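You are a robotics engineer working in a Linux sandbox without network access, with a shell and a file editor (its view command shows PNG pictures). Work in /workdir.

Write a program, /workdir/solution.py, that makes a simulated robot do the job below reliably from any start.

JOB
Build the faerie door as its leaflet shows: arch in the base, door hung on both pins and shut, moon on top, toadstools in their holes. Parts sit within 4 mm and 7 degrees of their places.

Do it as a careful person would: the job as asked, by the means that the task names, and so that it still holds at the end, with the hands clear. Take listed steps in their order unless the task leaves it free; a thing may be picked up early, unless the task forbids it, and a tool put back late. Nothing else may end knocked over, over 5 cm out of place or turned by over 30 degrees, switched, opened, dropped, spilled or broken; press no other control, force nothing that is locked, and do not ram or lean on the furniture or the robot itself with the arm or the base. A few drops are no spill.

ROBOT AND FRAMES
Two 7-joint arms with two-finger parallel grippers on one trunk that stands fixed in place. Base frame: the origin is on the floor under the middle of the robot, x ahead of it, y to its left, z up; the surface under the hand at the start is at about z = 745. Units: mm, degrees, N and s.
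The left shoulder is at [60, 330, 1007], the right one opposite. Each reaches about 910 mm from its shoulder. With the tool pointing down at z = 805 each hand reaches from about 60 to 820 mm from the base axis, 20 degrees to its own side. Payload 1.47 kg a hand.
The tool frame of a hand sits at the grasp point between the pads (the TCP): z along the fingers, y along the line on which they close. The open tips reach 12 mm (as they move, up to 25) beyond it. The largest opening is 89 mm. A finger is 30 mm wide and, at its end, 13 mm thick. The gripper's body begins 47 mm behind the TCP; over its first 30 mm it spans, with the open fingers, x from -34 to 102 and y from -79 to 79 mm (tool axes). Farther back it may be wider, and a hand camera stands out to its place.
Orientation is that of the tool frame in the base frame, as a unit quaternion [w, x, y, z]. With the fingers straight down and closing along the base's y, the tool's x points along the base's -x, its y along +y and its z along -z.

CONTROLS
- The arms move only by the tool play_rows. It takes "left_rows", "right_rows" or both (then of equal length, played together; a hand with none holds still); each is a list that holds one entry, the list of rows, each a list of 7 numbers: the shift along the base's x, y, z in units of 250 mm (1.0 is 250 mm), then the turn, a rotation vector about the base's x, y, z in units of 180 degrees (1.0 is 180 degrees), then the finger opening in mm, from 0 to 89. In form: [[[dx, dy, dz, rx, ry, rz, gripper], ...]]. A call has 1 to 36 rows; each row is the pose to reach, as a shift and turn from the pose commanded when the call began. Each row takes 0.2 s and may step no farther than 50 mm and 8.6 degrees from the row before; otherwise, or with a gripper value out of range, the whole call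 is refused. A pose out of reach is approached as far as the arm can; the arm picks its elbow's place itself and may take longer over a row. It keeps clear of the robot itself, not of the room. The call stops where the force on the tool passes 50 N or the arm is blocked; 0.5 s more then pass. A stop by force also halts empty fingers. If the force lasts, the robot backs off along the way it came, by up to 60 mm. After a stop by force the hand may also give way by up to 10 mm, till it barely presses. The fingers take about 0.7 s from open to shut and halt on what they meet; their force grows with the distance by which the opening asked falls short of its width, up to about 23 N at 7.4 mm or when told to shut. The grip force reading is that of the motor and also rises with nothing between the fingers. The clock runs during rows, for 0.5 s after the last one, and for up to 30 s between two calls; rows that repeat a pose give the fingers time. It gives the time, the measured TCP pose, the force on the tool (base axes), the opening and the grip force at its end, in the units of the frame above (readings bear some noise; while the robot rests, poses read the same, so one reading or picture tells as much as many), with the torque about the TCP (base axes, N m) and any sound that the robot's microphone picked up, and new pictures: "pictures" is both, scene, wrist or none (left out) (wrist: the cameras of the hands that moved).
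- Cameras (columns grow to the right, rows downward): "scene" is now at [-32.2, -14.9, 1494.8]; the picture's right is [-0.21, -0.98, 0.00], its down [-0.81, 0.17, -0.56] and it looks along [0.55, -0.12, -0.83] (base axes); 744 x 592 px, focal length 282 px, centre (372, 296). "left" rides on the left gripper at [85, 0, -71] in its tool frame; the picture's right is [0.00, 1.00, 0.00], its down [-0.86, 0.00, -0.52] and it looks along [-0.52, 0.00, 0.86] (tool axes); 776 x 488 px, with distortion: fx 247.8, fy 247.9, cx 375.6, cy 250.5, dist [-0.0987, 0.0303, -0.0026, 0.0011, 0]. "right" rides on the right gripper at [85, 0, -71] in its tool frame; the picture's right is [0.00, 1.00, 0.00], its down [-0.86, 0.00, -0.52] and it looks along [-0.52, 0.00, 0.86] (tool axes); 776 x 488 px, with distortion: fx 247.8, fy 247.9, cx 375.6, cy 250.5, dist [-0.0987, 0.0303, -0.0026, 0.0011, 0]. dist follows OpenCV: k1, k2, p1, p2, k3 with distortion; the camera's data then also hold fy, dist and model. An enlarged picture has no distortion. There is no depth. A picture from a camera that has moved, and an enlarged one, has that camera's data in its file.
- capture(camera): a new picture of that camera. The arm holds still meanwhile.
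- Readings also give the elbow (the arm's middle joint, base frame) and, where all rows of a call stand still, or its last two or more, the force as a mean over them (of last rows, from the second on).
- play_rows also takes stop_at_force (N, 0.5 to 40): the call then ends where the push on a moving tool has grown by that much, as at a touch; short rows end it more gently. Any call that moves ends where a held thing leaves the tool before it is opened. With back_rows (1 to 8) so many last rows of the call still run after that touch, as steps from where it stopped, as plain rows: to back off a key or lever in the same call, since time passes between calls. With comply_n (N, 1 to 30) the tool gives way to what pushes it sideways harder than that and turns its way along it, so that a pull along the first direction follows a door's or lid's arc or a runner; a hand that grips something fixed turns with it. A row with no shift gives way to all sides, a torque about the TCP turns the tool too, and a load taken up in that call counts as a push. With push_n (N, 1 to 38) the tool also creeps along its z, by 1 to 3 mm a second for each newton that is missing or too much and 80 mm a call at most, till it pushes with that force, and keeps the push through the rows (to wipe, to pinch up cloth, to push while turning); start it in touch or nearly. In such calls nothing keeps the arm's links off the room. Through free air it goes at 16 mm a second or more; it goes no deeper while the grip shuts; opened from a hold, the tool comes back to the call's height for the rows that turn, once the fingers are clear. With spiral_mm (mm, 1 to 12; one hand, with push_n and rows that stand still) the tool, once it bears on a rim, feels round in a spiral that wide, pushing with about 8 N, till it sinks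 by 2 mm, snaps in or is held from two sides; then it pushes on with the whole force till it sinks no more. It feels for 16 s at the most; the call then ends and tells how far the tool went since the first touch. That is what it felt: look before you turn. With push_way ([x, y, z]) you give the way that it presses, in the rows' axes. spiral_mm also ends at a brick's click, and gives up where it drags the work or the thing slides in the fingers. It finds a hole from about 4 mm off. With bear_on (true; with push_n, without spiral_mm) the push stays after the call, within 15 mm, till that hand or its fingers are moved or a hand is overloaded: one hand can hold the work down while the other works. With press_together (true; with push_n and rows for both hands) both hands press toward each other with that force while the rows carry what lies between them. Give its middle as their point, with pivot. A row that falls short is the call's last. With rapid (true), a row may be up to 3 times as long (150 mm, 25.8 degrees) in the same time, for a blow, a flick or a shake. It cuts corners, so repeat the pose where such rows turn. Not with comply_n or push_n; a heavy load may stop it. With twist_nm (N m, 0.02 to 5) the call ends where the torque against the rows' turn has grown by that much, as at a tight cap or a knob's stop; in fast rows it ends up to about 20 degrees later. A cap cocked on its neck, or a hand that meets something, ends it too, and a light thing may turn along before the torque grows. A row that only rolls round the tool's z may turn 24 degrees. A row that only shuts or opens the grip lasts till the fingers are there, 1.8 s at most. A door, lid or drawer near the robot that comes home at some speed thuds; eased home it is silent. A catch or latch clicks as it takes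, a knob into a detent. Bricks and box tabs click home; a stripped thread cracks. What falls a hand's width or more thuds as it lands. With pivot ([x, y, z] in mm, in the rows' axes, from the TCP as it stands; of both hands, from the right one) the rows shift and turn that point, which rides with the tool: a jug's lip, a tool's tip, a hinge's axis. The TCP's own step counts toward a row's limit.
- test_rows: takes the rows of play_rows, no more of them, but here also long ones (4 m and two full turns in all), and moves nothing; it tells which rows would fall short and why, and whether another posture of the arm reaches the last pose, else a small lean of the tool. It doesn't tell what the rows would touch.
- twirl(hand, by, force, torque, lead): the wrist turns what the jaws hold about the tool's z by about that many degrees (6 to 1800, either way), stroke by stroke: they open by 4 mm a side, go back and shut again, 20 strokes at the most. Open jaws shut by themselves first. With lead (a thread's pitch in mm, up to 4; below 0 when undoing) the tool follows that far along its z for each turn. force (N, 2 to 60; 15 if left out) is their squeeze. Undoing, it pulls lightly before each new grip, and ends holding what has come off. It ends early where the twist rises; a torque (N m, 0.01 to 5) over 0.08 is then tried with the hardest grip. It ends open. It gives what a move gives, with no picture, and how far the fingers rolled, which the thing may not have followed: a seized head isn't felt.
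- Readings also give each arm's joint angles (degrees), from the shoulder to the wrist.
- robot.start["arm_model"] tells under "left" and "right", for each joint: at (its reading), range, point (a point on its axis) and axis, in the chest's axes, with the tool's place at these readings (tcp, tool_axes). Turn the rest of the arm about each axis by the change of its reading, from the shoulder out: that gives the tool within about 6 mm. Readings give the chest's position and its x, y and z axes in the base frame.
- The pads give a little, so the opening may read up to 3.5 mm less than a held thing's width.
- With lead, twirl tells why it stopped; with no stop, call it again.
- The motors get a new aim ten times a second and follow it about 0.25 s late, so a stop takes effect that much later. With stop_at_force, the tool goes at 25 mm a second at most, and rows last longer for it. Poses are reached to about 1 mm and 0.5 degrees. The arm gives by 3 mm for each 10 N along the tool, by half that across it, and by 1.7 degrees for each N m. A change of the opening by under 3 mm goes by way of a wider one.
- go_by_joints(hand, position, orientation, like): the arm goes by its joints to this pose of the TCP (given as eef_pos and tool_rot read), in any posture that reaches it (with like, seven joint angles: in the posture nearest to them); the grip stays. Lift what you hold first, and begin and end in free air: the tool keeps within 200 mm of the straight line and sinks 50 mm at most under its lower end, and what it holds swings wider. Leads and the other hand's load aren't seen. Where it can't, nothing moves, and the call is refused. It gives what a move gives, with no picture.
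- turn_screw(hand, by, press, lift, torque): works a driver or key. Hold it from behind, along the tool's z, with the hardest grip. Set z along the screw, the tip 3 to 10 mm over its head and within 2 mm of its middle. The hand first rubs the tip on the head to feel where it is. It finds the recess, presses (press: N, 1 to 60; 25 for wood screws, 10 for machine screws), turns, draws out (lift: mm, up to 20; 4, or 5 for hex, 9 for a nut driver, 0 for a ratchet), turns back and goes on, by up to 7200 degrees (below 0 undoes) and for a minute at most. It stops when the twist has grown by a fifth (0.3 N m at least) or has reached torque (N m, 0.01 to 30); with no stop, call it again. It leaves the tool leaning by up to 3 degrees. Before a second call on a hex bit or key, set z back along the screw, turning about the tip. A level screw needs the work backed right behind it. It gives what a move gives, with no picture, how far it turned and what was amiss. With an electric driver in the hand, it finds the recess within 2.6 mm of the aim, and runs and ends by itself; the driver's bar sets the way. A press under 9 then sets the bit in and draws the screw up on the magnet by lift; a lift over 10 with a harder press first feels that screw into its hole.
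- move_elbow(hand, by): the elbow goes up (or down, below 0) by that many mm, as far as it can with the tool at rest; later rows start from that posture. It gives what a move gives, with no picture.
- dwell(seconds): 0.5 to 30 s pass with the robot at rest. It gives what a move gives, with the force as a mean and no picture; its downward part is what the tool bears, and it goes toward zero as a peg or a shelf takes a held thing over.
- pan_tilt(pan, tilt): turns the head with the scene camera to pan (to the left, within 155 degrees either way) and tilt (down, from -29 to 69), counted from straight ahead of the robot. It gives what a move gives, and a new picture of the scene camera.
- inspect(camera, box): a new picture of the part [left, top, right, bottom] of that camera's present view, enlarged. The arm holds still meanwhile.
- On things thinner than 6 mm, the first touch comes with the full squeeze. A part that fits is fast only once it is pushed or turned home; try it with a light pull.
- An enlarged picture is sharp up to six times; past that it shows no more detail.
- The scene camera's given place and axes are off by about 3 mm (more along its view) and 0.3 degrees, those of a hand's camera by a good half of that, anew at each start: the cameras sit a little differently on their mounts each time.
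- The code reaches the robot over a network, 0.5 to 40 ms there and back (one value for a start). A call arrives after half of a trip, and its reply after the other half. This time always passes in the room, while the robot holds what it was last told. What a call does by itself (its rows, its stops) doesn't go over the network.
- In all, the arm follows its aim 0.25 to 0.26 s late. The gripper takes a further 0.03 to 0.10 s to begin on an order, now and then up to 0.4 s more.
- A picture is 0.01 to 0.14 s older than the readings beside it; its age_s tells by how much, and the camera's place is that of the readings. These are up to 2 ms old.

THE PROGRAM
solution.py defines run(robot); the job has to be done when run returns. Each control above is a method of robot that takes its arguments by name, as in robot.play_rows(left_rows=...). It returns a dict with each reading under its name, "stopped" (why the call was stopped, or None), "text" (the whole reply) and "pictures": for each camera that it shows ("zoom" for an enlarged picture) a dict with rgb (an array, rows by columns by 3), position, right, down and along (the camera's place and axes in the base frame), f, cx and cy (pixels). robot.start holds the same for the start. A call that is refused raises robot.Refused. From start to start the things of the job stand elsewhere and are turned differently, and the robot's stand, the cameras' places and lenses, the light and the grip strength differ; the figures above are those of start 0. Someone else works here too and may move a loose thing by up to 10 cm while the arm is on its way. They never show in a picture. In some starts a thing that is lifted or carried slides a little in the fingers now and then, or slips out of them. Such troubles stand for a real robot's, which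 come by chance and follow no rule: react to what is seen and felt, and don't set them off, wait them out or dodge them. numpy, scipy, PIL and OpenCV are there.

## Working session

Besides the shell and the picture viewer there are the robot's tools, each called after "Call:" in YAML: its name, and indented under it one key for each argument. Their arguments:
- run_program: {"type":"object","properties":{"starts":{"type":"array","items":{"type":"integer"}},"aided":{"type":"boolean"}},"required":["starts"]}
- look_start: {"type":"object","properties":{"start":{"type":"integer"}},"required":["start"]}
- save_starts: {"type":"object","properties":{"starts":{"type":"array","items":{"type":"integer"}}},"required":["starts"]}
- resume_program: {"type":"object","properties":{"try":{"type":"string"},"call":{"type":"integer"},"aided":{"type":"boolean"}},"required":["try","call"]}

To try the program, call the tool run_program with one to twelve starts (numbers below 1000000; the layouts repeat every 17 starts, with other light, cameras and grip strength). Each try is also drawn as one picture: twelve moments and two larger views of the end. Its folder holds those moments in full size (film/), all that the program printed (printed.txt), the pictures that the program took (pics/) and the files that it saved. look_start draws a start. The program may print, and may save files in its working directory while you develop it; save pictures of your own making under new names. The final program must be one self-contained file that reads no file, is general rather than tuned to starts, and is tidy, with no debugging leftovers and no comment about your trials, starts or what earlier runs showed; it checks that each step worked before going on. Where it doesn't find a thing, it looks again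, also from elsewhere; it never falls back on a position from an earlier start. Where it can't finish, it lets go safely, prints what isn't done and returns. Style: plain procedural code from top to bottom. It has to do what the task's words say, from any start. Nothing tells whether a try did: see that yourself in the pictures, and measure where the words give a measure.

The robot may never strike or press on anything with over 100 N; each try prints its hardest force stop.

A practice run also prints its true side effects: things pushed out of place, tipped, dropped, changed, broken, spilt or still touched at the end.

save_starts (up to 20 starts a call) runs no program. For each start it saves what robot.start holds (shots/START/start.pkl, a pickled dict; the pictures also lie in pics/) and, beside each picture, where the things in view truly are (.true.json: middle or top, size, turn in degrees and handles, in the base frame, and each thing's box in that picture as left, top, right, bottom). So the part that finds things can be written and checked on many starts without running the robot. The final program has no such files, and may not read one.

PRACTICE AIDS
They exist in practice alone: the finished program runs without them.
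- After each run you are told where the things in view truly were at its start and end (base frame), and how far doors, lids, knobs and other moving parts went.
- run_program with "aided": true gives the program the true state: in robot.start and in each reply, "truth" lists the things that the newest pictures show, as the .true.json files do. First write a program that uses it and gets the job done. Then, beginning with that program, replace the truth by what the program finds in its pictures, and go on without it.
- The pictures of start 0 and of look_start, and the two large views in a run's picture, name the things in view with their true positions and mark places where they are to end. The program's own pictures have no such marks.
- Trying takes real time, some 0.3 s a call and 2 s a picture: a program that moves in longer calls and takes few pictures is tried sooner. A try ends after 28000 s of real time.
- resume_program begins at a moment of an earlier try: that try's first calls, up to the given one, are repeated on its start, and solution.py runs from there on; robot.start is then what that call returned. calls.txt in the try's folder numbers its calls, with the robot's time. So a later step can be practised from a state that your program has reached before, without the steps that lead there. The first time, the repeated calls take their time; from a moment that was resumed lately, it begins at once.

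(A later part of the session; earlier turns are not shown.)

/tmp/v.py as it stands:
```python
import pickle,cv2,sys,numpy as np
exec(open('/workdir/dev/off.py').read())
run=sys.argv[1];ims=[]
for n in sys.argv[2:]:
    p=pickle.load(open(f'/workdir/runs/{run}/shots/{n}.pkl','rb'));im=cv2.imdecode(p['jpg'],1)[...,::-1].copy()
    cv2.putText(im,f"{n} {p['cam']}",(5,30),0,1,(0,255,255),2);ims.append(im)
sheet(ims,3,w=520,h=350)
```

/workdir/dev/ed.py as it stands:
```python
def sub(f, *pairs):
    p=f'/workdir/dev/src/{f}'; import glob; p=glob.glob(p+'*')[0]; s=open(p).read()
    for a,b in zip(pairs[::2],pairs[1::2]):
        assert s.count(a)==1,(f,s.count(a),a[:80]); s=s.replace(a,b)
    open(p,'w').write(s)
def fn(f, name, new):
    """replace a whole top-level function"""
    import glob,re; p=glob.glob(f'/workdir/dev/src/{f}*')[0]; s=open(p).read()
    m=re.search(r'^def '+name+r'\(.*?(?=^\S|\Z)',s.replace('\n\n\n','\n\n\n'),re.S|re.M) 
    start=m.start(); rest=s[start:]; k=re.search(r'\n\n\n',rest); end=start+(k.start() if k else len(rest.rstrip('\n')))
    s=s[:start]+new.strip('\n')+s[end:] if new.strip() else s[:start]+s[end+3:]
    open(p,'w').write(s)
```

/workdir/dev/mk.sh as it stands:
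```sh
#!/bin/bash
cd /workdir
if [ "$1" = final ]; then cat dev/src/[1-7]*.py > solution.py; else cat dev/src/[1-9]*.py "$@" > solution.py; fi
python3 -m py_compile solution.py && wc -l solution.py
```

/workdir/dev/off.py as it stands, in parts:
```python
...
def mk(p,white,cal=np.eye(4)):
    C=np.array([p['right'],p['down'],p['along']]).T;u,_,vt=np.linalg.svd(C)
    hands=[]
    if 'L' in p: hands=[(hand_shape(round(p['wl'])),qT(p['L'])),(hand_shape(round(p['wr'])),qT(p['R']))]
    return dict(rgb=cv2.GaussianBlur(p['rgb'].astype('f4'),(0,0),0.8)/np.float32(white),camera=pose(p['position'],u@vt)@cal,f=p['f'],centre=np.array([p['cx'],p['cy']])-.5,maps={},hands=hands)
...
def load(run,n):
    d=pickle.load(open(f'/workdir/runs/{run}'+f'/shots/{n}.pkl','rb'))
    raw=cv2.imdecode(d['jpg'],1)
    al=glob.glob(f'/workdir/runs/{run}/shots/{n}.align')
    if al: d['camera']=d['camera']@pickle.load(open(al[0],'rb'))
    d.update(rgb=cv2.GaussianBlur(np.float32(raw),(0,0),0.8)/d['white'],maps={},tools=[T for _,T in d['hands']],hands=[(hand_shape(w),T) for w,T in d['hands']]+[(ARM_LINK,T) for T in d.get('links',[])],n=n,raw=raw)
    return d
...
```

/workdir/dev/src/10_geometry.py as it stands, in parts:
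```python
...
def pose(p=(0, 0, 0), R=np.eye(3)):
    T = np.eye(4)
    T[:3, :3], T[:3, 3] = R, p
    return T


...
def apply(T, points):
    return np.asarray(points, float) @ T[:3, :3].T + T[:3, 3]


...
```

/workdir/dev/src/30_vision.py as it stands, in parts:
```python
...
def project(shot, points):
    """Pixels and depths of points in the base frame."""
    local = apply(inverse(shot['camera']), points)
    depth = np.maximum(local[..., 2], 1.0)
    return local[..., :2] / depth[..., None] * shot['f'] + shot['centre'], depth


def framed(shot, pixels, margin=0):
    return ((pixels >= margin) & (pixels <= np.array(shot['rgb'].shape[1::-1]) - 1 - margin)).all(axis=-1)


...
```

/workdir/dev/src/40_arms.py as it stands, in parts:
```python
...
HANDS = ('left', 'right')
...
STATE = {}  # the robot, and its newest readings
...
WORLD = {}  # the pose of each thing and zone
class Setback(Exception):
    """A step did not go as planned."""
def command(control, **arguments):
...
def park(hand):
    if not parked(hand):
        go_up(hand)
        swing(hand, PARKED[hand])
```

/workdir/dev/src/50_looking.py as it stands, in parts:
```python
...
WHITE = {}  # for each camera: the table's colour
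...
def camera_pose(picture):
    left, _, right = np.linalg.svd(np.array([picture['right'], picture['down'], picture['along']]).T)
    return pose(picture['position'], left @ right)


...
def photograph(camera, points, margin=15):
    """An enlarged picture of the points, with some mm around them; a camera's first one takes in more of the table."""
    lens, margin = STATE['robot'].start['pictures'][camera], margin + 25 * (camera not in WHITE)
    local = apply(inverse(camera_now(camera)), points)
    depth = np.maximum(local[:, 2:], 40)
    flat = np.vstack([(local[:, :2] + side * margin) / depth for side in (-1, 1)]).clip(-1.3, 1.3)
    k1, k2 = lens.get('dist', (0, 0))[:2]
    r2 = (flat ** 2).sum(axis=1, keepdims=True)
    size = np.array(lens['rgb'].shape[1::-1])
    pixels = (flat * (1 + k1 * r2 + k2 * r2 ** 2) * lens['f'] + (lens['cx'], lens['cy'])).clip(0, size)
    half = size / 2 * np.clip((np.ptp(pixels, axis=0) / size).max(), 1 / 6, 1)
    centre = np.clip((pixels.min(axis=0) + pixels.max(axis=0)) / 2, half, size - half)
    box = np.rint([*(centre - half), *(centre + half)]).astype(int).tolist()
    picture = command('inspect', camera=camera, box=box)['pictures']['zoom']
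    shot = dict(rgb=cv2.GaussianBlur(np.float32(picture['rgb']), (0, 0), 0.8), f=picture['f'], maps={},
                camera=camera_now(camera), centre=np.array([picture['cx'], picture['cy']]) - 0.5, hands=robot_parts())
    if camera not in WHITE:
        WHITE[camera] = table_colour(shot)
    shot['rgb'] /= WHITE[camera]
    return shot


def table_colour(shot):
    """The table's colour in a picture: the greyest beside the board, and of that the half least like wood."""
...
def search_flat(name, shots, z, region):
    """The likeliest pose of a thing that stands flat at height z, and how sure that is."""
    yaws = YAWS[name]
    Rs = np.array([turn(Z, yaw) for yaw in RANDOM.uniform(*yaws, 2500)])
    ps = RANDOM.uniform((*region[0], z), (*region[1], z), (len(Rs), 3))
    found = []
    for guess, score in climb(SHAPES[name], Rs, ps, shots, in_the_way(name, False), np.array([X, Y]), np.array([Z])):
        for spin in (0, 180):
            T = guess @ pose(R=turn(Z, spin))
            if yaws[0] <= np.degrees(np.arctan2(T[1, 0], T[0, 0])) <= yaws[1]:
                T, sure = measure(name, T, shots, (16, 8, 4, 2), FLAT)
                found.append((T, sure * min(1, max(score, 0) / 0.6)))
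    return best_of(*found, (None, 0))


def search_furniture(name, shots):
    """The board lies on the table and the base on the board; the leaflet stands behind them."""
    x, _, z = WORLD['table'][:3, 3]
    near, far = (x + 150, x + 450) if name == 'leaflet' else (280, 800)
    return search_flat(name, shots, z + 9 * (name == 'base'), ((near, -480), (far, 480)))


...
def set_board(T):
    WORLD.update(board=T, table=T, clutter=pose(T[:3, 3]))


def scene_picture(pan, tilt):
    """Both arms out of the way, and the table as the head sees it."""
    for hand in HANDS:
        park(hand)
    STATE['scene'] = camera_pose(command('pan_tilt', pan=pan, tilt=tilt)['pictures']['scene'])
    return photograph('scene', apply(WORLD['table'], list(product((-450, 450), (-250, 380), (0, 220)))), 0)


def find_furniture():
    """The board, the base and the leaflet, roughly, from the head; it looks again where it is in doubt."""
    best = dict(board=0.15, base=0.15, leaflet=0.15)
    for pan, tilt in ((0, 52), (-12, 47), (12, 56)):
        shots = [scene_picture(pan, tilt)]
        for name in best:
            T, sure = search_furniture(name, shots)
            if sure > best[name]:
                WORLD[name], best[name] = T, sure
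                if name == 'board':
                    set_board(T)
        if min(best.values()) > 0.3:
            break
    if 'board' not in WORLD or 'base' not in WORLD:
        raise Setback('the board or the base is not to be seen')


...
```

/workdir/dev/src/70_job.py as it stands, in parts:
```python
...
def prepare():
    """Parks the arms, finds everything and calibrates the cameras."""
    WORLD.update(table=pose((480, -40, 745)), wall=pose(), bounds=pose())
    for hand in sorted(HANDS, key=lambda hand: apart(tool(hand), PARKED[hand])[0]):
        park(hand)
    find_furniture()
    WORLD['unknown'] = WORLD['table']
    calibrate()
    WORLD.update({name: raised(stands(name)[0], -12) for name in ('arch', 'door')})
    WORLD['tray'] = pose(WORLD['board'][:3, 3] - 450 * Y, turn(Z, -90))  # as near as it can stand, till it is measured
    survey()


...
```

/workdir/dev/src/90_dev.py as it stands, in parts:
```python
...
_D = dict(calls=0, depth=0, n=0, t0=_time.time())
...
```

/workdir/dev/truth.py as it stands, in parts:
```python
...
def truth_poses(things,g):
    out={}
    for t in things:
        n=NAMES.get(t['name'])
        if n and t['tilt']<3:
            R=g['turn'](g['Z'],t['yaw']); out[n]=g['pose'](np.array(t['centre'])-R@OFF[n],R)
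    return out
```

```bash
cd /workdir; cat > /tmp/c2.py <<'E'
import glob,os,pickle,numpy as np
np.set_printoptions(suppress=True,linewidth=170)
rows={}
for run in sorted(os.listdir('runs')):
    st=int(run.split('start')[1]);w={}
    for n in range(1,13):
        f=f'runs/{run}/shots/{n}.pkl'
        if os.path.exists(f):
            d=pickle.load(open(f,'rb'));w[d['cam']]=d['white']
    if w: rows[st]=w
for c in ('scene','left','right'):
    W=np.array([w[c] for w in rows.values() if c in w]);S=[s for s,w in rows.items() if c in w]
    print(c,len(W),np.percentile(W.max(1),[0,5,25,50,75,95,100]).round(),'R/B',np.percentile(W[:,0]/W[:,2],[0,5,50,95,100]).round(2),[S[i] for i in np.argsort(W.max(1))[[0,1,2,-3,-2,-1]]])
A=np.array([[w[c].max() for c in ('scene','left','right')] for w in rows.values() if len(w)==3]);print(np.corrcoef(A.T).round(2))
E
python3 /tmp/c2.py; cat dev/truth.py
```

```text
scene 137 [ 81. 104. 121. 134. 151. 171. 239.] R/B [0.87 0.94 1.03 1.12 1.2 ] [143, 83, 81, 125, 71, 164]
left 136 [ 91. 104. 122. 135. 144. 166. 192.] R/B [0.83 0.91 1.02 1.14 1.24] [62, 73, 98, 125, 71, 149]
right 136 [ 93. 108. 128. 141. 152. 171. 192.] R/B [0.88 0.92 1.02 1.15 1.58] [76, 163, 89, 55, 31, 125]
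[[1.   0.4  0.35]
 [0.4  1.   0.35]
 [0.35 0.35 1.  ]]
import numpy as np
NAMES={'mossy base':'base','stone arch':'arch','teal faerie door':'door','gold moon topper':'moon','red toadstool':'red','purple toadstool':'purple','faerie door project board':'board','door leaflet':'leaflet','laundry tray':'tray'}
OFF=dict(base=(0,0,14),arch=(0,-5,81),door=(-8,-5,56.5),moon=(0,0,18),red=(0,0,38),purple=(0,0,29),board=(0,0,10.5),leaflet=(0,0,132.5),tray=(0,0,27.5))
def truth_poses(things,g):
    out={}
    for t in things:
        n=NAMES.get(t['name'])
        if n and t['tilt']<3:
            R=g['turn'](g['Z'],t['yaw']); out[n]=g['pose'](np.array(t['centre'])-R@OFF[n],R)
    return out
```

```bash
cd /workdir && cat > /tmp/c3.py <<'E'
import sys,glob,os,json;A=sys.argv[1:];sys.argv=['x']
exec(open('/workdir/dev/off.py').read())
B={}
for s in range(17):
    th=sum([json.load(open(f'/workdir/shots/{s}/pics/000_{c}.true.json'))['things'] for c in ('scene','left','right')],[])
    B[s]=truth_poses(th,globals())['board']
out={c:[] for c in ('scene','left','right')}
for s in sorted(int(x) for x in os.listdir('shots') if x.isdigit() and int(x)>=1000):
    st=pickle.load(open(f'shots/{s}/start.pkl','rb'))
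    for c,p in st['pictures'].items():
        sh=mk(p,np.ones(3));P=apply(B[s%17],list(product(range(-220,221,10),range(-130,131,10),(9,))))
        px=project(sh,P)[0];px=px[framed(sh,px)].round().astype(int);raw=p['rgb'][px[:,1],px[:,0]].astype('f4')
        if len(raw)<50: continue
        h,sa,v=cv2.cvtColor(raw[None],cv2.COLOR_RGB2HSV)[0].T;w=(h>22)&(h<62)&(sa>.22)&(sa<.6)
        if w.sum()>60: out[c].append((np.median(raw[w],0),(raw[w][:,0]>250).mean(),s))
for c,o in out.items():
    o.sort(key=lambda r:r[0].sum());print(c,len(o),np.percentile([r[0][0] for r in o],[0,5,25,50,75,95,100]))
    for r in o[:3]+o[-5:]: print('   ',r[2],r[0],round(r[1],2))
    o.sort(key=lambda r:r[0][0]/r[0][2]);print('  cast',[(r[2],round(float(r[0][0]/r[0][2]),2)) for r in o[:3]+o[-3:]])
E
python3 /tmp/c3.py; python3 - <<'E'
import pickle
for s in (31,):
  import glob
  for r in glob.glob(f'/workdir/runs/*_start{s}'):
    for n in range(1,14):
        d=pickle.load(open(f'{r}/shots/{n}.pkl','rb'));print(r[-12:],n,d['cam'],d['white'].round(),end=';')
E
```

```text
scene 101 [109.  128.  142.  152.  164.  181.5 200. ]
    1082 [118.   95.   60.5] 0.0
    1005 [109.  98.  70.] 0.0
    1058 [117.  98.  70.] 0.0
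    1021 [186. 162. 110.] 0.0
    1033 [189. 160. 112.] 0.0
    1018 [190. 163. 116.] 0.0
    1057 [188. 164. 122.] 0.0
    1041 [200. 168. 117.] 0.0
  cast [(1059, 1.33), (1027, 1.48), (1063, 1.51), (1076, 1.93), (1082, 1.95), (1040, 2.35)]
left 101 [109. 125. 141. 157. 166. 178. 197.]
    1005 [109.  95.  66.] 0.0
    1008 [112. 101.  76.] 0.0
    1090 [125. 100.  67.] 0.0
    1041 [175. 155. 110.] 0.0
    1043 [188. 156. 109.] 0.0
    1085 [173. 159. 124.] 0.0
    1064 [185. 160. 114.] 0.0
    1057 [197. 165. 116.] 0.0
  cast [(1063, 1.39), (1085, 1.4), (1044, 1.43), (1028, 1.87), (1002, 1.92), (1049, 1.98)]
right 101 [105. 128. 145. 161. 171. 191. 211.]
    1003 [105.  97.  69.] 0.0
    1040 [128. 107.  72.] 0.0
    1051 [124. 107.  77.] 0.0
    1094 [191. 171. 120.] 0.0
    1041 [193. 169. 122.] 0.0
    1079 [199. 171. 120.] 0.0
    1010 [211. 181. 125.] 0.0
    1050 [208. 194. 147.] 0.0
  cast [(1006, 1.38), (1085, 1.4), (1059, 1.41), (1078, 1.88), (1027, 1.91), (1082, 1.96)]
/021_start31 1 scene [128. 130. 134.];/021_start31 2 right [173. 179. 191.];/021_start31 3 right [173. 179. 191.];/021_start31 4 right [173. 179. 191.];/021_start31 5 right [173. 179. 191.];/021_start31 6 left [119. 122. 124.];/021_start31 7 left [119. 122. 124.];/021_start31 8 left [119. 122. 124.];/021_start31 9 left [119. 122. 124.];/021_start31 10 left [119. 122. 124.];/021_start31 11 left [119. 122. 124.];/021_start31 12 left [119. 122. 124.];/021_start31 13 scene [128. 130. 134.];
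```

```bash
cd /workdir && cat > /tmp/c4.py <<'E'
import sys,glob,os;A=sys.argv[1:];sys.argv=['x']
exec(open('/workdir/dev/off.py').read());__name__='x'
exec(''.join(open(f).read() for f in sorted(glob.glob('/workdir/dev/src/[4-7]*.py'))))
def prep(s,gain,declip):
    raw=np.clip(np.float32(s['raw'])*gain,0,255);s=dict(s,maps={},rgb=cv2.GaussianBlur(raw,(0,0),0.8))
    WORLD.clear();WORLD.update(table=pose((480,-40,745)));W=table_colour(s);rgb=s['rgb']/W
    if declip:
        red,green,blue=np.moveaxis(rgb,-1,0);cut=s['rgb'][...,0]>250
        red[cut]=np.maximum(red,1.6*green-0.6*blue)[cut]
    return dict(s,rgb=rgb),W
for run,n,top in [('044_start164',1,0),('044_start164',2,0),('044_start164',3,0)]+[(f'044_start{k}',1,t) for k in (155,157,158,162) for t in (0,225,240,255)]:
    s0=load(run,n);line_=f'{run} {top}'
    for declip in (0,1):
        s,W=prep(s0,top/s0['white'].max() if top else 1,declip);line_+=f' | {W.round()}'
        for name in ('board','base','leaflet'):
            T,q=search_furniture(name,[s]);line_+=f' {q:.2f}'
            if T is not None and q>.08:
                WORLD[name]=T
                if name=='board': set_board(T);line_+=str(T[:2,3].round())
    print(line_)
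E
python3 /tmp/c4.py; python3 - <<'E'
import pickle,glob
for r in sorted(glob.glob('/workdir/runs/0*')):
    w={}
    for n in range(1,13):
        try: d=pickle.load(open(f'{r}/shots/{n}.pkl','rb'))
        except: break
        if d['white'][0]/d['white'][2]>1.2: w[d['cam']]=d['white'].round()
    if w: print(r,w)
E
```

```text
044_start164 0 | [239. 225. 211.] 0.09[415.  85.] 0.68 0.37 | [239. 225. 211.] 0.28[419.  85.] 0.68 0.37
044_start164 0 | [240. 226. 213.] 0.08[413.  85.] 0.72 0.40 | [240. 226. 213.] 0.27[417.  85.] 0.72 0.40
044_start164 0 | [240. 226. 212.] 0.09[416.  85.] 0.66 0.38 | [240. 226. 212.] 0.31[420.  85.] 0.65 0.38
044_start155 0 | [164. 166. 165.] 0.37[ 467. -180.] 0.74 0.39 | [164. 166. 165.] 0.37[ 467. -180.] 0.74 0.39
044_start155 225 | [223. 225. 224.] 0.34[ 467. -179.] 0.74 0.39 | [223. 225. 224.] 0.36[ 467. -180.] 0.74 0.39
044_start155 240 | [240. 242. 241.] 0.43[ 463. -179.] 0.74 0.38 | [240. 242. 241.] 0.31[ 467. -179.] 0.74 0.38
044_start155 255 | [254. 256. 255.] 0.27[ 463. -179.] 0.74 0.29 | [254. 256. 255.] 0.28[ 467. -179.] 0.74 0.29
044_start157 0 | [113. 110. 103.] 0.33[468.  56.] 0.63 0.30 | [113. 110. 103.] 0.33[468.  56.] 0.63 0.29
044_start157 225 | [228. 223. 208.] 0.14[464.  56.] 0.63 0.29 | [228. 223. 208.] 0.31[469.  56.] 0.63 0.29
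044_start157 240 | [243. 238. 221.] 0.09[464.  55.] 0.63 0.28 | [243. 238. 221.] 0.26[469.  56.] 0.63 0.28
044_start157 255 | [254. 250. 233.] 0.07 0.62 0.26 | [254. 250. 233.] 0.24[464.  56.] 0.63 0.26
044_start158 0 | [128. 126. 123.] 0.44[431. -50.] 0.69 0.35 | [128. 126. 123.] 0.44[431. -50.] 0.69 0.35
044_start158 225 | [236. 234. 227.] 0.12[427. -50.] 0.70 0.34 | [236. 234. 227.] 0.27[429. -50.] 0.70 0.34
044_start158 240 | [250. 247. 239.] 0.05 0.70 0.33 | [250. 247. 239.] 0.19[429. -50.] 0.70 0.33
044_start158 255 | [256. 256. 251.] 0.04 0.70 0.31 | [256. 256. 251.] 0.14[429. -50.] 0.69 0.31
044_start162 0 | [134. 136. 129.] 0.47[521.  67.] 0.68 0.30 | [134. 136. 129.] 0.47[521.  67.] 0.68 0.30
044_start162 225 | [224. 227. 215.] 0.20[169. 204.] 0.68 0.01 | [224. 227. 215.] 0.46[521.  67.] 0.68 0.29
044_start162 240 | [238. 241. 228.] 0.19[169. 179.] 0.68 0.01 | [238. 241. 228.] 0.39[521.  67.] 0.68 0.28
044_start162 255 | [251. 254. 240.] 0.20[169. 204.] 0.68 0.01 | [251. 254. 240.] 0.32[521.  67.] 0.68 0.27
/workdir/runs/020_start43 {'right': array([148., 131., 122.], dtype=float32)}
/workdir/runs/041_start140 {'left': array([129., 114., 104.], dtype=float32)}
/workdir/runs/044_start157 {'right': array([147., 113.,  93.], dtype=float32)}
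```

```bash
cd /workdir && python3 /tmp/v.py 044_start157 1 2 3 6 7 11; grep -m12 "measure\|calibr" runs/044_start157/log.txt | cut -c1-150
```

```text
  9   20s  calibration_views right 
 18   45s   measure base [#4] <560.0,-49.9,753.4 yaw-8.8 z(0.000,-0.000,1.00)> sure 0.75 moved [0. 0.] 
 18   45s   measure base [#5] <560.0,-49.9,753.4 yaw-8.8 z(0.000,-0.000,1.00)> sure 0.80 moved [0. 0.] 
 18   45s   measure base [#6] <560.0,-49.9,753.4 yaw-8.8 z(0.000,-0.000,1.00)> sure 0.79 moved [0. 0.] 
 18   45s   measure base [#7] <560.0,-49.9,753.4 yaw-8.8 z(0.000,-0.000,1.00)> sure 0.73 moved [0. 0.] 
 18   45s  calibration_views -> [[#4,#5,#6,#7],<560.0,-49.9,753.4 yaw-8.8 z(0.000,-0.000,1.00)>]
 18   45s  calibration_views left 
 31   77s   measure base [#8] <560.2,-50.2,753.7 yaw-8.5 z(0.000,0.000,1.00)> sure 0.77 moved [0. 0.] 
 31   77s   measure base [#9] <560.2,-50.2,753.7 yaw-8.5 z(0.000,0.000,1.00)> sure 0.56 moved [0. 0.] 
 31   77s   measure base [#10] <560.2,-50.2,753.7 yaw-8.5 z(0.000,0.000,1.00)> sure 0.83 moved [0. 0.] 
 31   77s   measure base [#11] <560.2,-50.2,753.7 yaw-8.5 z(0.000,0.000,1.00)> sure 0.78 moved [0. 0.] 
 31   77s  calibration_views -> [[#8,#9,#10,#11],<560.2,-50.2,753.7 yaw-8.5 z(0.000,0.000,1.00)>]
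```

View /tmp/a.png

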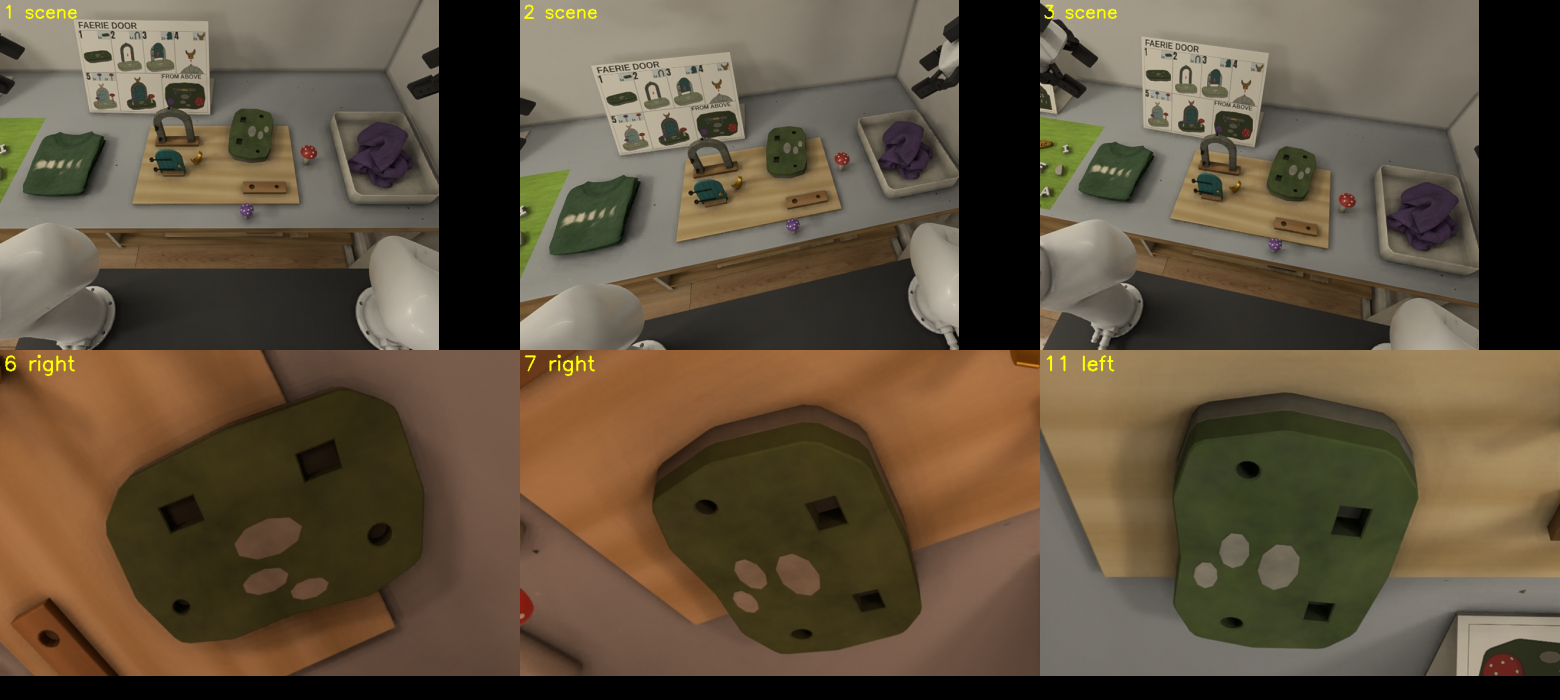

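```bash
cd /workdir && cat > /tmp/e9.py <<'E'
exec(open('/workdir/dev/ed.py').read())
sub('50','''    shot['rgb'] /= WHITE[camera]
    return shot
''','''    cut_off = shot['rgb'][..., 0] > 250
    shot['rgb'] /= WHITE[camera]
    red, green, blue = shot['rgb'][cut_off].T
    shot['rgb'][cut_off, 0] = np.maximum(red, 1.6 * green - 0.6 * blue)  # overexposed wood and gold lose their red
    return shot
''',
'''            if yaws[0] <= np.degrees(np.arctan2(T[1, 0], T[0, 0])) <= yaws[1]:
''','''            inside = abs(T[:2, 3] - T[:2, 3].clip(*region)).max() < 40
            if inside and yaws[0] <= np.degrees(np.arctan2(T[1, 0], T[0, 0])) <= yaws[1]:
''')
fn('50','scene_picture','''
def table_picture(camera):
    return photograph(camera, apply(WORLD['table'], list(product((-450, 450), (-250, 380), (0, 220)))), 0)


def scene_picture(pan, tilt):
    """Both arms out of the way, and the table as the head sees it."""
    for hand in HANDS:
        park(hand)
    STATE['scene'] = camera_pose(command('pan_tilt', pan=pan, tilt=tilt)['pictures']['scene'])
    return table_picture('scene')


def wide_pictures():
    """The table from the head at several turns; while the board or the base is missing, also from the parked hands."""
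    for pan, tilt in ((0, 52), (-12, 47), (12, 56)):
        yield scene_picture(pan, tilt)
    for hand in HANDS:
        if 'board' not in WORLD or 'base' not in WORLD:
            yield table_picture(hand)
''')
fn('50','find_furniture','''
def find_furniture():
    """The board, the base and the leaflet, roughly; it looks again where it is in doubt."""
    best = dict(board=0.15, base=0.15, leaflet=0.15)
    for shot in wide_pictures():
        for name in best:
            T, sure = search_furniture(name, [shot])
            if sure > best[name]:
                WORLD[name], best[name] = T, sure
                if name == 'board':
                    set_board(T)
        if min(best.values()) > 0.3:
            break
    if 'board' not in WORLD or 'base' not in WORLD:
        raise Setback('the board or the base is not to be seen')
''')
E
python3 /tmp/e9.py && dev/mk.sh && awk 'length>120' dev/src/[1-7]*.py
cat > /tmp/c5.py <<'E'
import os,pickle,cv2,numpy as np
np.set_printoptions(suppress=True,linewidth=170,precision=2)
out={c:[] for c in ('scene','left','right')}
for s in sorted(int(x) for x in os.listdir('shots') if x.isdigit() and int(x)>=1000):
    st=pickle.load(open(f'shots/{s}/start.pkl','rb'))
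    for c,p in st['pictures'].items():
        g=p['rgb'].astype('f4').mean(2);n=np.median(abs(g-cv2.blur(g,(3,3))))*1.48
        a,b=cv2.GaussianBlur(g,(0,0),.7),cv2.GaussianBlur(g,(0,0),3)
        gr=lambda i:np.hypot(cv2.Sobel(i,-1,1,0),cv2.Sobel(i,-1,0,1))
        sharp=np.percentile(gr(a),99.5)/np.percentile(gr(b),99.5)
        out[c].append((n,sharp,np.median(g),s))
for c,o in out.items():
    o=np.array(o)
    for k,nm in enumerate(('noise','sharp','median')):
        i=np.argsort(o[:,k]);print(c,nm,np.percentile(o[:,k],[0,2,25,50,75,98,100]),o[i[[0,1,-2,-1]],3].astype(int))
E
python3 /tmp/c5.py
```

```text
2123 solution.py
scene noise [0.77 0.77 0.82 0.88 0.93 1.04 1.04] [1005 1076 1038 1092]
scene sharp [2.65 2.69 2.82 2.95 3.15 3.33 3.39] [1094 1076 1061 1018]
scene median [101.67 104.67 122.   129.33 140.67 159.   166.67] [1082 1023 1021 1086]
left noise [0.77 0.77 0.82 0.88 0.93 1.04 1.04] [1088 1008 1078 1080]
left sharp [2.05 2.05 2.27 2.45 2.63 2.89 2.92] [1083 1043 1040 1082]
left median [ 93.    96.33 110.33 120.67 127.33 143.   153.33] [1005 1060 1064 1057]
right noise [0.77 0.77 0.82 0.82 0.88 0.99 1.04] [1003 1020 1050 1079]
right sharp [2.15 2.19 2.44 2.57 2.73 3.   3.12] [1081 1032 1065 1021]
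right median [ 91.    99.67 113.   119.67 132.67 148.   167.33] [1078 1042 1010 1050]
```

```bash
cd /workdir && python3 - <<'E'
import pickle
modes={1:'bright',2:'brightwarm',3:'dark',4:'blue',5:'green',7:'magenta',8:'nohead',9:'red',10:'brightblue',12:'nohead'}
M={tuple(round(x) for x in pickle.load(open(f'shots/{s}/start.pkl','rb'))['left_eef_pos']):m for s,m in modes.items()}
open('dev/exp_light.py','w').write(f'''

# ======== practice: extreme camera settings
_MODES = {M}
_GAINS = dict(bright=(1.75,)*3, brightwarm=(1.85,1.65,1.45), dark=(.38,)*3, blue=(.72,1,1.3), green=(.8,1.25,.8), magenta=(1.2,.8,1.2), red=(1.35,1,.75), nohead=(1,1,1), brightblue=(1.45,1.65,1.85))
_command2 = _command
def _command(control, **k):
    r = _command2(control, **k)
    if control == 'inspect':
        p = r['pictures']['zoom']; f = np.float32(p['rgb']) * _GAINS[_D['mode']]
        p['rgb'] = np.uint8(np.clip(f + np.random.normal(0, 1.5, f.shape), 0, 255))
    return r
_sf = search_furniture
def search_furniture(name, shots):
    return (None, 0) if _D['mode'] == 'nohead' and name != 'leaflet' and shots[0]['n'] <= 3 else _sf(name, shots)
_run2 = run
def run(robot):
    _D['mode'] = min(_MODES.items(), key=lambda kv: np.linalg.norm(np.array(kv[0]) - robot.start['left_eef_pos']))[1]
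    _run2(robot); print(_D['mode'], {{c: w.round().tolist() for c, w in WHITE.items()}})
''')
E
dev/mk.sh dev/exp_light.py
```

```text
2142 solution.py
```

Call:
run_program:
  starts: [1,2,3,4,5,7,8,9,10,12]
  aided: true

```text
start 1: the program ran to its end; ended at 762 s after 331 calls; force stops 0; side effects: none; picture: runs/050_start1/film.png
truly, at the start (base frame, mm): mossy base middle [437.0, -92.0, 768.0], turned -81.0 degrees; stone arch middle [490.0, 109.0, 835.0], turned -90.0 degrees; teal faerie door middle [382.0, 118.0, 810.0], turned -90.0 degrees; gold moon topper middle [247.0, -91.0, 763.0], turned 95.0 degrees; red toadstool middle [327.0, 129.0, 792.0], turned -171.0 degrees; purple toadstool middle [434.0, -266.0, 774.0], turned -134.0 degrees; faerie door project board middle [426.0, -20.0, 755.0], turned -90.0 degrees; purple t-shirt middle [431.0, -488.0, 783.0]; laundry tray middle [427.0, -480.0, 772.0], turned -90.0 degrees; folded green t-shirt middle [407.0, 455.0, 776.0], turned -89.0 degrees
truly, at the end (base frame, mm): mossy base middle [437.0, -92.0, 768.0], turned -81.0 degrees; stone arch middle [462.0, -89.0, 848.0], turned -81.0 degrees; teal faerie door middle [450.0, -83.0, 842.0], turned -81.0 degrees; gold moon topper middle [468.0, -88.0, 938.0], turned 97.0 degrees; red toadstool middle [422.0, -164.0, 805.0], turned -175.0 degrees; purple toadstool middle [396.0, -24.0, 796.0], turned 114.0 degrees; folded green t-shirt middle [407.0, 455.0, 776.0], turned -89.0 degrees; folded green t-shirt middle [417.0, 459.0, 755.0], turned -91.0 degrees; purple t-shirt middle [431.0, -488.0, 783.0]; laundry tray middle [427.0, -480.0, 772.0], turned -90.0 degrees
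purple: the purple left the fingers
The faerie door is built.
calls 331 pics 135 clock 761.7 real 621
bright {'scene': [256.0, 256.0, 256.0], 'left': [256.0, 256.0, 254.0], 'right': [256.0, 256.0, 256.0]}

start 2: the program ran to its end; ended at 519 s after 247 calls; force stops 0; side effects: none; picture: runs/050_start2/film.png
truly, at the start (base frame, mm): mossy base middle [494.0, -282.0, 768.0], turned -96.0 degrees; stone arch middle [539.0, -56.0, 835.0], turned -96.0 degrees; teal faerie door middle [432.0, -36.0, 810.0], turned -96.0 degrees; gold moon topper middle [594.0, -32.0, 772.0], turned 75.0 degrees; red toadstool middle [315.0, -289.0, 792.0], turned 171.0 degrees; purple toadstool middle [614.0, -152.0, 774.0], turned -153.0 degrees; faerie door project board middle [461.0, -178.0, 755.0], turned -96.0 degrees; door leaflet middle [786.0, 27.0, 878.0], turned -93.0 degrees; purple t-shirt middle [481.0, -638.0, 783.0]; laundry tray middle [477.0, -630.0, 772.0], turned -90.0 degrees; folded green t-shirt middle [457.0, 305.0, 776.0], turned -89.0 degrees; folded green t-shirt middle [467.0, 309.0, 755.0], turned -91.0 degrees
truly, at the end (base frame, mm): mossy base middle [494.0, -282.0, 768.0], turned -96.0 degrees; stone arch middle [518.0, -285.0, 848.0], turned -96.0 degrees; teal faerie door middle [509.0, -276.0, 842.0], turned -96.0 degrees; gold moon topper middle [525.0, -285.0, 938.0], turned 83.0 degrees; red toadstool middle [459.0, -347.0, 805.0], turned 178.0 degrees; purple toadstool middle [474.0, -206.0, 796.0], turned -151.0 degrees; folded green t-shirt middle [457.0, 305.0, 776.0], turned -89.0 degrees; folded green t-shirt middle [467.0, 309.0, 755.0], turned -91.0 degrees; half moon middle [422.0, 503.0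, 751.0], turned -65.0 degrees; sign letter a middle [337.0, 497.0, 751.0], turned -70.0 degrees
The faerie door is built.
calls 247 pics 108 clock 518.8 real 444
brightwarm {'scene': [256.0, 242.0, 209.0], 'right': [256.0, 254.0, 231.0], 'left': [256.0, 234.0, 208.0]}

start 3: the program ran to its end; ended at 540 s after 243 calls; force stops 0; side effects: none; picture: runs/050_start3/film.png
truly, at the start (base frame, mm): mossy base middle [504.0, -144.0, 768.0], turned 127.0 degrees; stone arch middle [486.0, 98.0, 835.0], turned -90.0 degrees; teal faerie door middle [378.0, 105.0, 810.0], turned -90.0 degrees; gold moon topper middle [235.0, -71.0, 763.0], turned 49.0 degrees; red toadstool middle [326.0, -48.0, 792.0], turned 18.0 degrees; purple toadstool middle [311.0, 36.0, 783.0], turned 171.0 degrees; purple t-shirt middle [431.0, -538.0, 783.0]; laundry tray middle [427.0, -530.0, 772.0], turned -90.0 degrees; faerie door project board middle [424.0, -32.0, 755.0], turned -90.0 degrees
truly, at the end (base frame, mm): mossy base middle [504.0, -144.0, 768.0], turned 127.0 degrees; stone arch middle [483.0, -159.0, 848.0], turned 127.0 degrees; teal faerie door middle [497.0, -158.0, 842.0], turned 127.0 degrees; gold moon topper middle [478.0, -163.0, 938.0], turned 126.0 degrees; red toadstool middle [485.0, -73.0, 805.0], turned 22.0 degrees; purple toadstool middle [571.0, -186.0, 796.0], turned 176.0 degrees; folded green t-shirt middle [407.0, 405.0, 776.0], turned -89.0 degrees; folded green t-shirt middle [417.0, 410.0, 755.0], turned -91.0 degrees; purple t-shirt middle [431.0, -538.0, 783.0]
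The faerie door is built.
calls 243 pics 100 clock 540.3 real 449
dark {'scene': [45.0, 48.0, 49.0], 'right': [56.0, 57.0, 57.0], 'left': [62.0, 62.0, 59.0]}

start 4: the program ran to its end; ended at 17 s after 11 calls; force stops 0; side effects: none; picture: runs/050_start4/film.png
truly, at the start (base frame, mm): mossy base middle [560.0, -49.0, 768.0], turned -9.0 degrees; stone arch middle [531.0, 184.0, 835.0], turned -90.0 degrees; teal faerie door middle [423.0, 192.0, 810.0], turned -90.0 degrees; gold moon topper middle [463.0, 115.0, 772.0], turned -39.0 degrees; red toadstool middle [462.0, -211.0, 783.0], turned -55.0 degrees; purple toadstool middle [292.0, -29.0, 774.0], turned -140.0 degrees; purple t-shirt middle [481.0, -438.0, 783.0]; laundry tray middle [477.0, -430.0, 772.0], turned -90.0 degrees; faerie door project board middle [468.0, 54.0, 755.0], turned -90.0 degrees
truly, at the end (base frame, mm): mossy base middle [560.0, -49.0, 768.0], turned -9.0 degrees; stone arch middle [531.0, 184.0, 835.0], turned -90.0 degrees; teal faerie door middle [423.0, 192.0, 810.0], turned -90.0 degrees; gold moon topper middle [463.0, 115.0, 772.0], turned -39.0 degrees; red toadstool middle [462.0, -211.0, 783.0], turned -55.0 degrees; purple toadstool middle [292.0, -29.0, 774.0], turned -140.0 degrees; folded green t-shirt middle [457.0, 505.0, 776.0], turned -89.0 degrees; purple t-shirt middle [481.0, -438.0, 783.0]; folded green t-shirt middle [467.0, 510.0, 755.0], turned -91.0 degrees; laundry tray middle [477.0, -430.0, 772.0], turned -90.0 degrees
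the board or the base is not to be seen
Not done: arch, door, moon, red, purple
calls 11 pics 5 clock 16.0 real 19
blue {'scene': [139.0, 181.0, 181.0], 'left': [139.0, 173.0, 172.0], 'right': [120.0, 147.0, 150.0]}

start 5: the program ran to its end; ended at 549 s after 247 calls; force stops 0; side effects: none; picture: runs/050_start5/film.png
truly, at the start (base frame, mm): mossy base middle [509.0, -199.0, 768.0], turned -44.0 degrees; stone arch middle [489.0, 83.0, 835.0], turned -90.0 degrees; teal faerie door middle [380.0, 91.0, 810.0], turned -90.0 degrees; gold moon topper middle [338.0, -303.0, 752.0], turned -138.0 degrees; red toadstool middle [261.0, 58.0, 783.0], turned -77.0 degrees; purple toadstool middle [442.0, -33.0, 783.0], turned -170.0 degrees; purple t-shirt middle [431.0, -538.0, 783.0]; laundry tray middle [427.0, -530.0, 772.0], turned -90.0 degrees; faerie door project board middle [424.0, -47.0, 755.0], turned -90.0 degrees; door leaflet middle [693.0, 227.0, 878.0], turned -88.0 degrees; folded green t-shirt middle [407.0, 405.0, 776.0], turned -89.0 degrees
truly, at the end (base frame, mm): mossy base middle [509.0, -199.0, 768.0], turned -44.0 degrees; stone arch middle [527.0, -182.0, 848.0], turned -44.0 degrees; teal faerie door middle [514.0, -184.0, 842.0], turned -44.0 degrees; gold moon topper middle [532.0, -177.0, 938.0], turned -45.0 degrees; red toadstool middle [539.0, -267.0, 805.0], turned -74.0 degrees; purple toadstool middle [436.0, -168.0, 796.0], turned -171.0 degrees; folded green t-shirt middle [407.0, 405.0, 776.0], turned -89.0 degrees; folded green t-shirt middle [417.0, 410.0, 755.0], turned -91.0 degrees; purple t-shirt middle [431.0, -538.0, 783.0]
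The faerie door is built.
calls 247 pics 98 clock 549.3 real 467
green {'scene': [95.0, 150.0, 93.0], 'right': [95.0, 142.0, 87.0], 'left': [98.0, 141.0, 84.0]}

start 7: the program ran to its end; ended at 17 s after 11 calls; force stops 0; side effects: none; picture: runs/050_start7/film.png
truly, at the start (base frame, mm): mossy base middle [614.0, -78.0, 768.0], turned 91.0 degrees; stone arch middle [581.0, 140.0, 835.0], turned -90.0 degrees; teal faerie door middle [472.0, 148.0, 810.0], turned -90.0 degrees; gold moon topper middle [346.0, 111.0, 763.0], turned -75.0 degrees; red toadstool middle [479.0, 57.0, 792.0], turned 70.0 degrees; purple toadstool middle [378.0, -123.0, 783.0], turned -103.0 degrees; faerie door project board middle [517.0, 10.0, 755.0], turned -90.0 degrees; folded green t-shirt middle [507.0, 455.0, 776.0], turned -89.0 degrees; folded green t-shirt middle [517.0, 459.0, 755.0], turned -91.0 degrees
truly, at the end (base frame, mm): mossy base middle [614.0, -78.0, 768.0], turned 91.0 degrees; stone arch middle [581.0, 140.0, 835.0], turned -90.0 degrees; teal faerie door middle [472.0, 148.0, 810.0], turned -90.0 degrees; gold moon topper middle [346.0, 111.0, 763.0], turned -75.0 degrees; red toadstool middle [479.0, 57.0, 792.0], turned 70.0 degrees; purple toadstool middle [378.0, -123.0, 783.0], turned -103.0 degrees; folded green t-shirt middle [507.0, 455.0, 776.0], turned -89.0 degrees; folded green t-shirt middle [517.0, 459.0, 755.0], turned -91.0 degrees; purple t-shirt middle [531.0, -488.0, 783.0]
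the board or the base is not to be seen
Not done: arch, door, moon, red, purple
calls 11 pics 5 clock 16.4 real 20
magenta {'scene': [97.0, 71.0, 92.0], 'left': [75.0, 55.0, 73.0], 'right': [61.0, 44.0, 55.0]}

start 8: the program ran to its end; ended at 545 s after 244 calls; force stops 0; side effects: none; picture: runs/050_start8/film.png
truly, at the start (base frame, mm): mossy base middle [490.0, -262.0, 768.0], turned -97.0 degrees; stone arch middle [521.0, 8.0, 835.0], turned -90.0 degrees; teal faerie door middle [413.0, 15.0, 810.0], turned -90.0 degrees; gold moon topper middle [633.0, -166.0, 763.0], turned 58.0 degrees; red toadstool middle [638.0, -81.0, 783.0], turned 9.0 degrees; purple toadstool middle [372.0, -399.0, 774.0], turned -138.0 degrees; faerie door project board middle [459.0, -123.0, 755.0], turned -90.0 degrees; folded green t-shirt middle [457.0, 305.0, 776.0], turned -89.0 degrees; folded green t-shirt middle [467.0, 309.0, 755.0], turned -91.0 degrees; purple t-shirt middle [481.0, -638.0, 783.0]; laundry tray middle [477.0, -630.0, 772.0], turned -90.0 degrees
truly, at the end (base frame, mm): mossy base middle [490.0, -262.0, 768.0], turned -97.0 degrees; stone arch middle [514.0, -265.0, 848.0], turned -97.0 degrees; teal faerie door middle [505.0, -256.0, 842.0], turned -97.0 degrees; gold moon topper middle [521.0, -266.0, 938.0], turned 82.0 degrees; red toadstool middle [454.0, -327.0, 805.0], turned 11.0 degrees; purple toadstool middle [471.0, -185.0, 796.0], turned -134.0 degrees; folded green t-shirt middle [457.0, 305.0, 776.0], turned -89.0 degrees; folded green t-shirt middle [467.0, 309.0, 755.0], turned -91.0 degrees; half moon middle [422.0, 503.0, 751.0], turned -65.0 degrees; sign letter a middle [337.0, 497.0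, 751.0], turned -70.0 degrees
The faerie door is built.
calls 244 pics 101 clock 544.4 real 479
nohead {'scene': [148.0, 149.0, 148.0], 'left': [162.0, 164.0, 161.0], 'right': [143.0, 145.0, 142.0]}

start 9: the program ran to its end; ended at 547 s after 248 calls; force stops 0; side effects: none; picture: runs/050_start9/film.png
truly, at the start (base frame, mm): mossy base middle [633.0, -77.0, 768.0], turned -22.0 degrees; stone arch middle [582.0, 199.0, 835.0], turned -90.0 degrees; teal faerie door middle [473.0, 207.0, 810.0], turned -90.0 degrees; gold moon topper middle [343.0, 49.0, 763.0], turned 48.0 degrees; red toadstool middle [444.0, 106.0, 792.0], turned 72.0 degrees; purple toadstool middle [353.0, -148.0, 774.0], turned -32.0 degrees; faerie door project board middle [519.0, 69.0, 755.0], turned -90.0 degrees; purple t-shirt middle [531.0, -438.0, 783.0]; laundry tray middle [527.0, -430.0, 772.0], turned -90.0 degrees; folded green t-shirt middle [507.0, 506.0, 776.0], turned -89.0 degrees; folded green t-shirt middle [517.0, 510.0, 755.0], turned -91.0 degrees; door leaflet middle [807.0, 267.0, 878.0], turned -96.0 degrees
truly, at the end (base frame, mm): mossy base middle [633.0, -77.0, 768.0], turned -22.0 degrees; stone arch middle [642.0, -53.0, 848.0], turned -22.0 degrees; teal faerie door middle [631.0, -60.0, 842.0], turned -21.0 degrees; gold moon topper middle [644.0, -48.0, 938.0], turned -22.0 degrees; red toadstool middle [687.0, -127.0, 805.0], turned 71.0 degrees; purple toadstool middle [554.0, -76.0, 796.0], turned -32.0 degrees; folded green t-shirt middle [507.0, 506.0, 776.0], turned -89.0 degrees; purple t-shirt middle [531.0, -438.0, 783.0]; folded green t-shirt middle [517.0, 510.0, 755.0], turned -91.0 degrees
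The faerie door is built.
calls 248 pics 101 clock 546.4 real 468
red {'scene': [207.0, 146.0, 100.0], 'right': [183.0, 134.0, 94.0], 'left': [168.0, 123.0, 85.0]}

start 10: the program ran to its end; ended at 530 s after 238 calls; force stops 0; side effects: none; picture: runs/050_start10/film.png
truly, at the start (base frame, mm): mossy base middle [571.0, -259.0, 768.0], turned -26.0 degrees; stone arch middle [531.0, 40.0, 835.0], turned -90.0 degrees; teal faerie door middle [422.0, 48.0, 810.0], turned -90.0 degrees; gold moon topper middle [442.0, -49.0, 772.0], turned 76.0 degrees; red toadstool middle [307.0, -134.0, 783.0], turned -164.0 degrees; purple toadstool middle [391.0, -312.0, 783.0], turned -21.0 degrees; purple t-shirt middle [481.0, -588.0, 783.0]; laundry tray middle [477.0, -580.0, 772.0], turned -90.0 degrees; faerie door project board middle [467.0, -90.0, 755.0], turned -90.0 degrees; folded green t-shirt middle [457.0, 355.0, 776.0], turned -89.0 degrees; folded green t-shirt middle [467.0, 359.0, 755.0], turned -91.0 degrees
truly, at the end (base frame, mm): mossy base middle [571.0, -259.0, 768.0], turned -26.0 degrees; stone arch middle [582.0, -236.0, 848.0], turned -26.0 degrees; teal faerie door middle [570.0, -243.0, 842.0], turned -26.0 degrees; gold moon topper middle [585.0, -231.0, 938.0], turned 154.0 degrees; red toadstool middle [621.0, -312.0, 805.0], turned -163.0 degrees; purple toadstool middle [493.0, -253.0, 796.0], turned -20.0 degrees; folded green t-shirt middle [457.0, 355.0, 776.0], turned -89.0 degrees; folded green t-shirt middle [467.0, 359.0, 755.0], turned -91.0 degrees; half moon middle [422.0, 553.0, 751.0], turned -65.0 degrees; sign letter a middle [337.0, 547.0, 751.0], turned -70.0 degrees
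The faerie door is built.
calls 238 pics 98 clock 529.8 real 439
brightblue {'scene': [153.0, 170.0, 197.0], 'right': [127.0, 145.0, 167.0], 'left': [115.0, 141.0, 169.0]}

start 12: the program ran to its end; ended at 524 s after 231 calls; force stops 0; side effects: none; picture: runs/050_start12/film.png
truly, at the start (base frame, mm): mossy base middle [506.0, -314.0, 768.0], turned -147.0 degrees; stone arch middle [594.0, 11.0, 835.0], turned -97.0 degrees; teal faerie door middle [487.0, 33.0, 810.0], turned -97.0 degrees; gold moon topper middle [496.0, -68.0, 772.0], turned -113.0 degrees; red toadstool middle [346.0, -216.0, 783.0], turned 123.0 degrees; purple toadstool middle [378.0, -92.0, 783.0], turned 131.0 degrees; purple t-shirt middle [531.0, -588.0, 783.0]; laundry tray middle [527.0, -580.0, 772.0], turned -90.0 degrees; faerie door project board middle [514.0, -110.0, 755.0], turned -97.0 degrees
truly, at the end (base frame, mm): mossy base middle [506.0, -314.0, 768.0], turned -147.0 degrees; stone arch middle [520.0, -335.0, 848.0], turned -147.0 degrees; teal faerie door middle [521.0, -322.0, 842.0], turned -146.0 degrees; gold moon topper middle [524.0, -340.0, 938.0], turned -147.0 degrees; red toadstool middle [434.0, -329.0, 805.0], turned 124.0 degrees; purple toadstool middle [552.0, -249.0, 796.0], turned 131.0 degrees; folded green t-shirt middle [507.0, 356.0, 776.0], turned -89.0 degrees; folded green t-shirt middle [517.0, 360.0, 755.0], turned -91.0 degrees; sign letter a middle [387.0, 547.0, 751.0], turned -70.0 degrees
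The faerie door is built.
calls 231 pics 101 clock 523.5 real 457
nohead {'scene': [165.0, 163.0, 158.0], 'left': [170.0, 166.0, 158.0], 'right': [151.0, 151.0, 148.0]}
```

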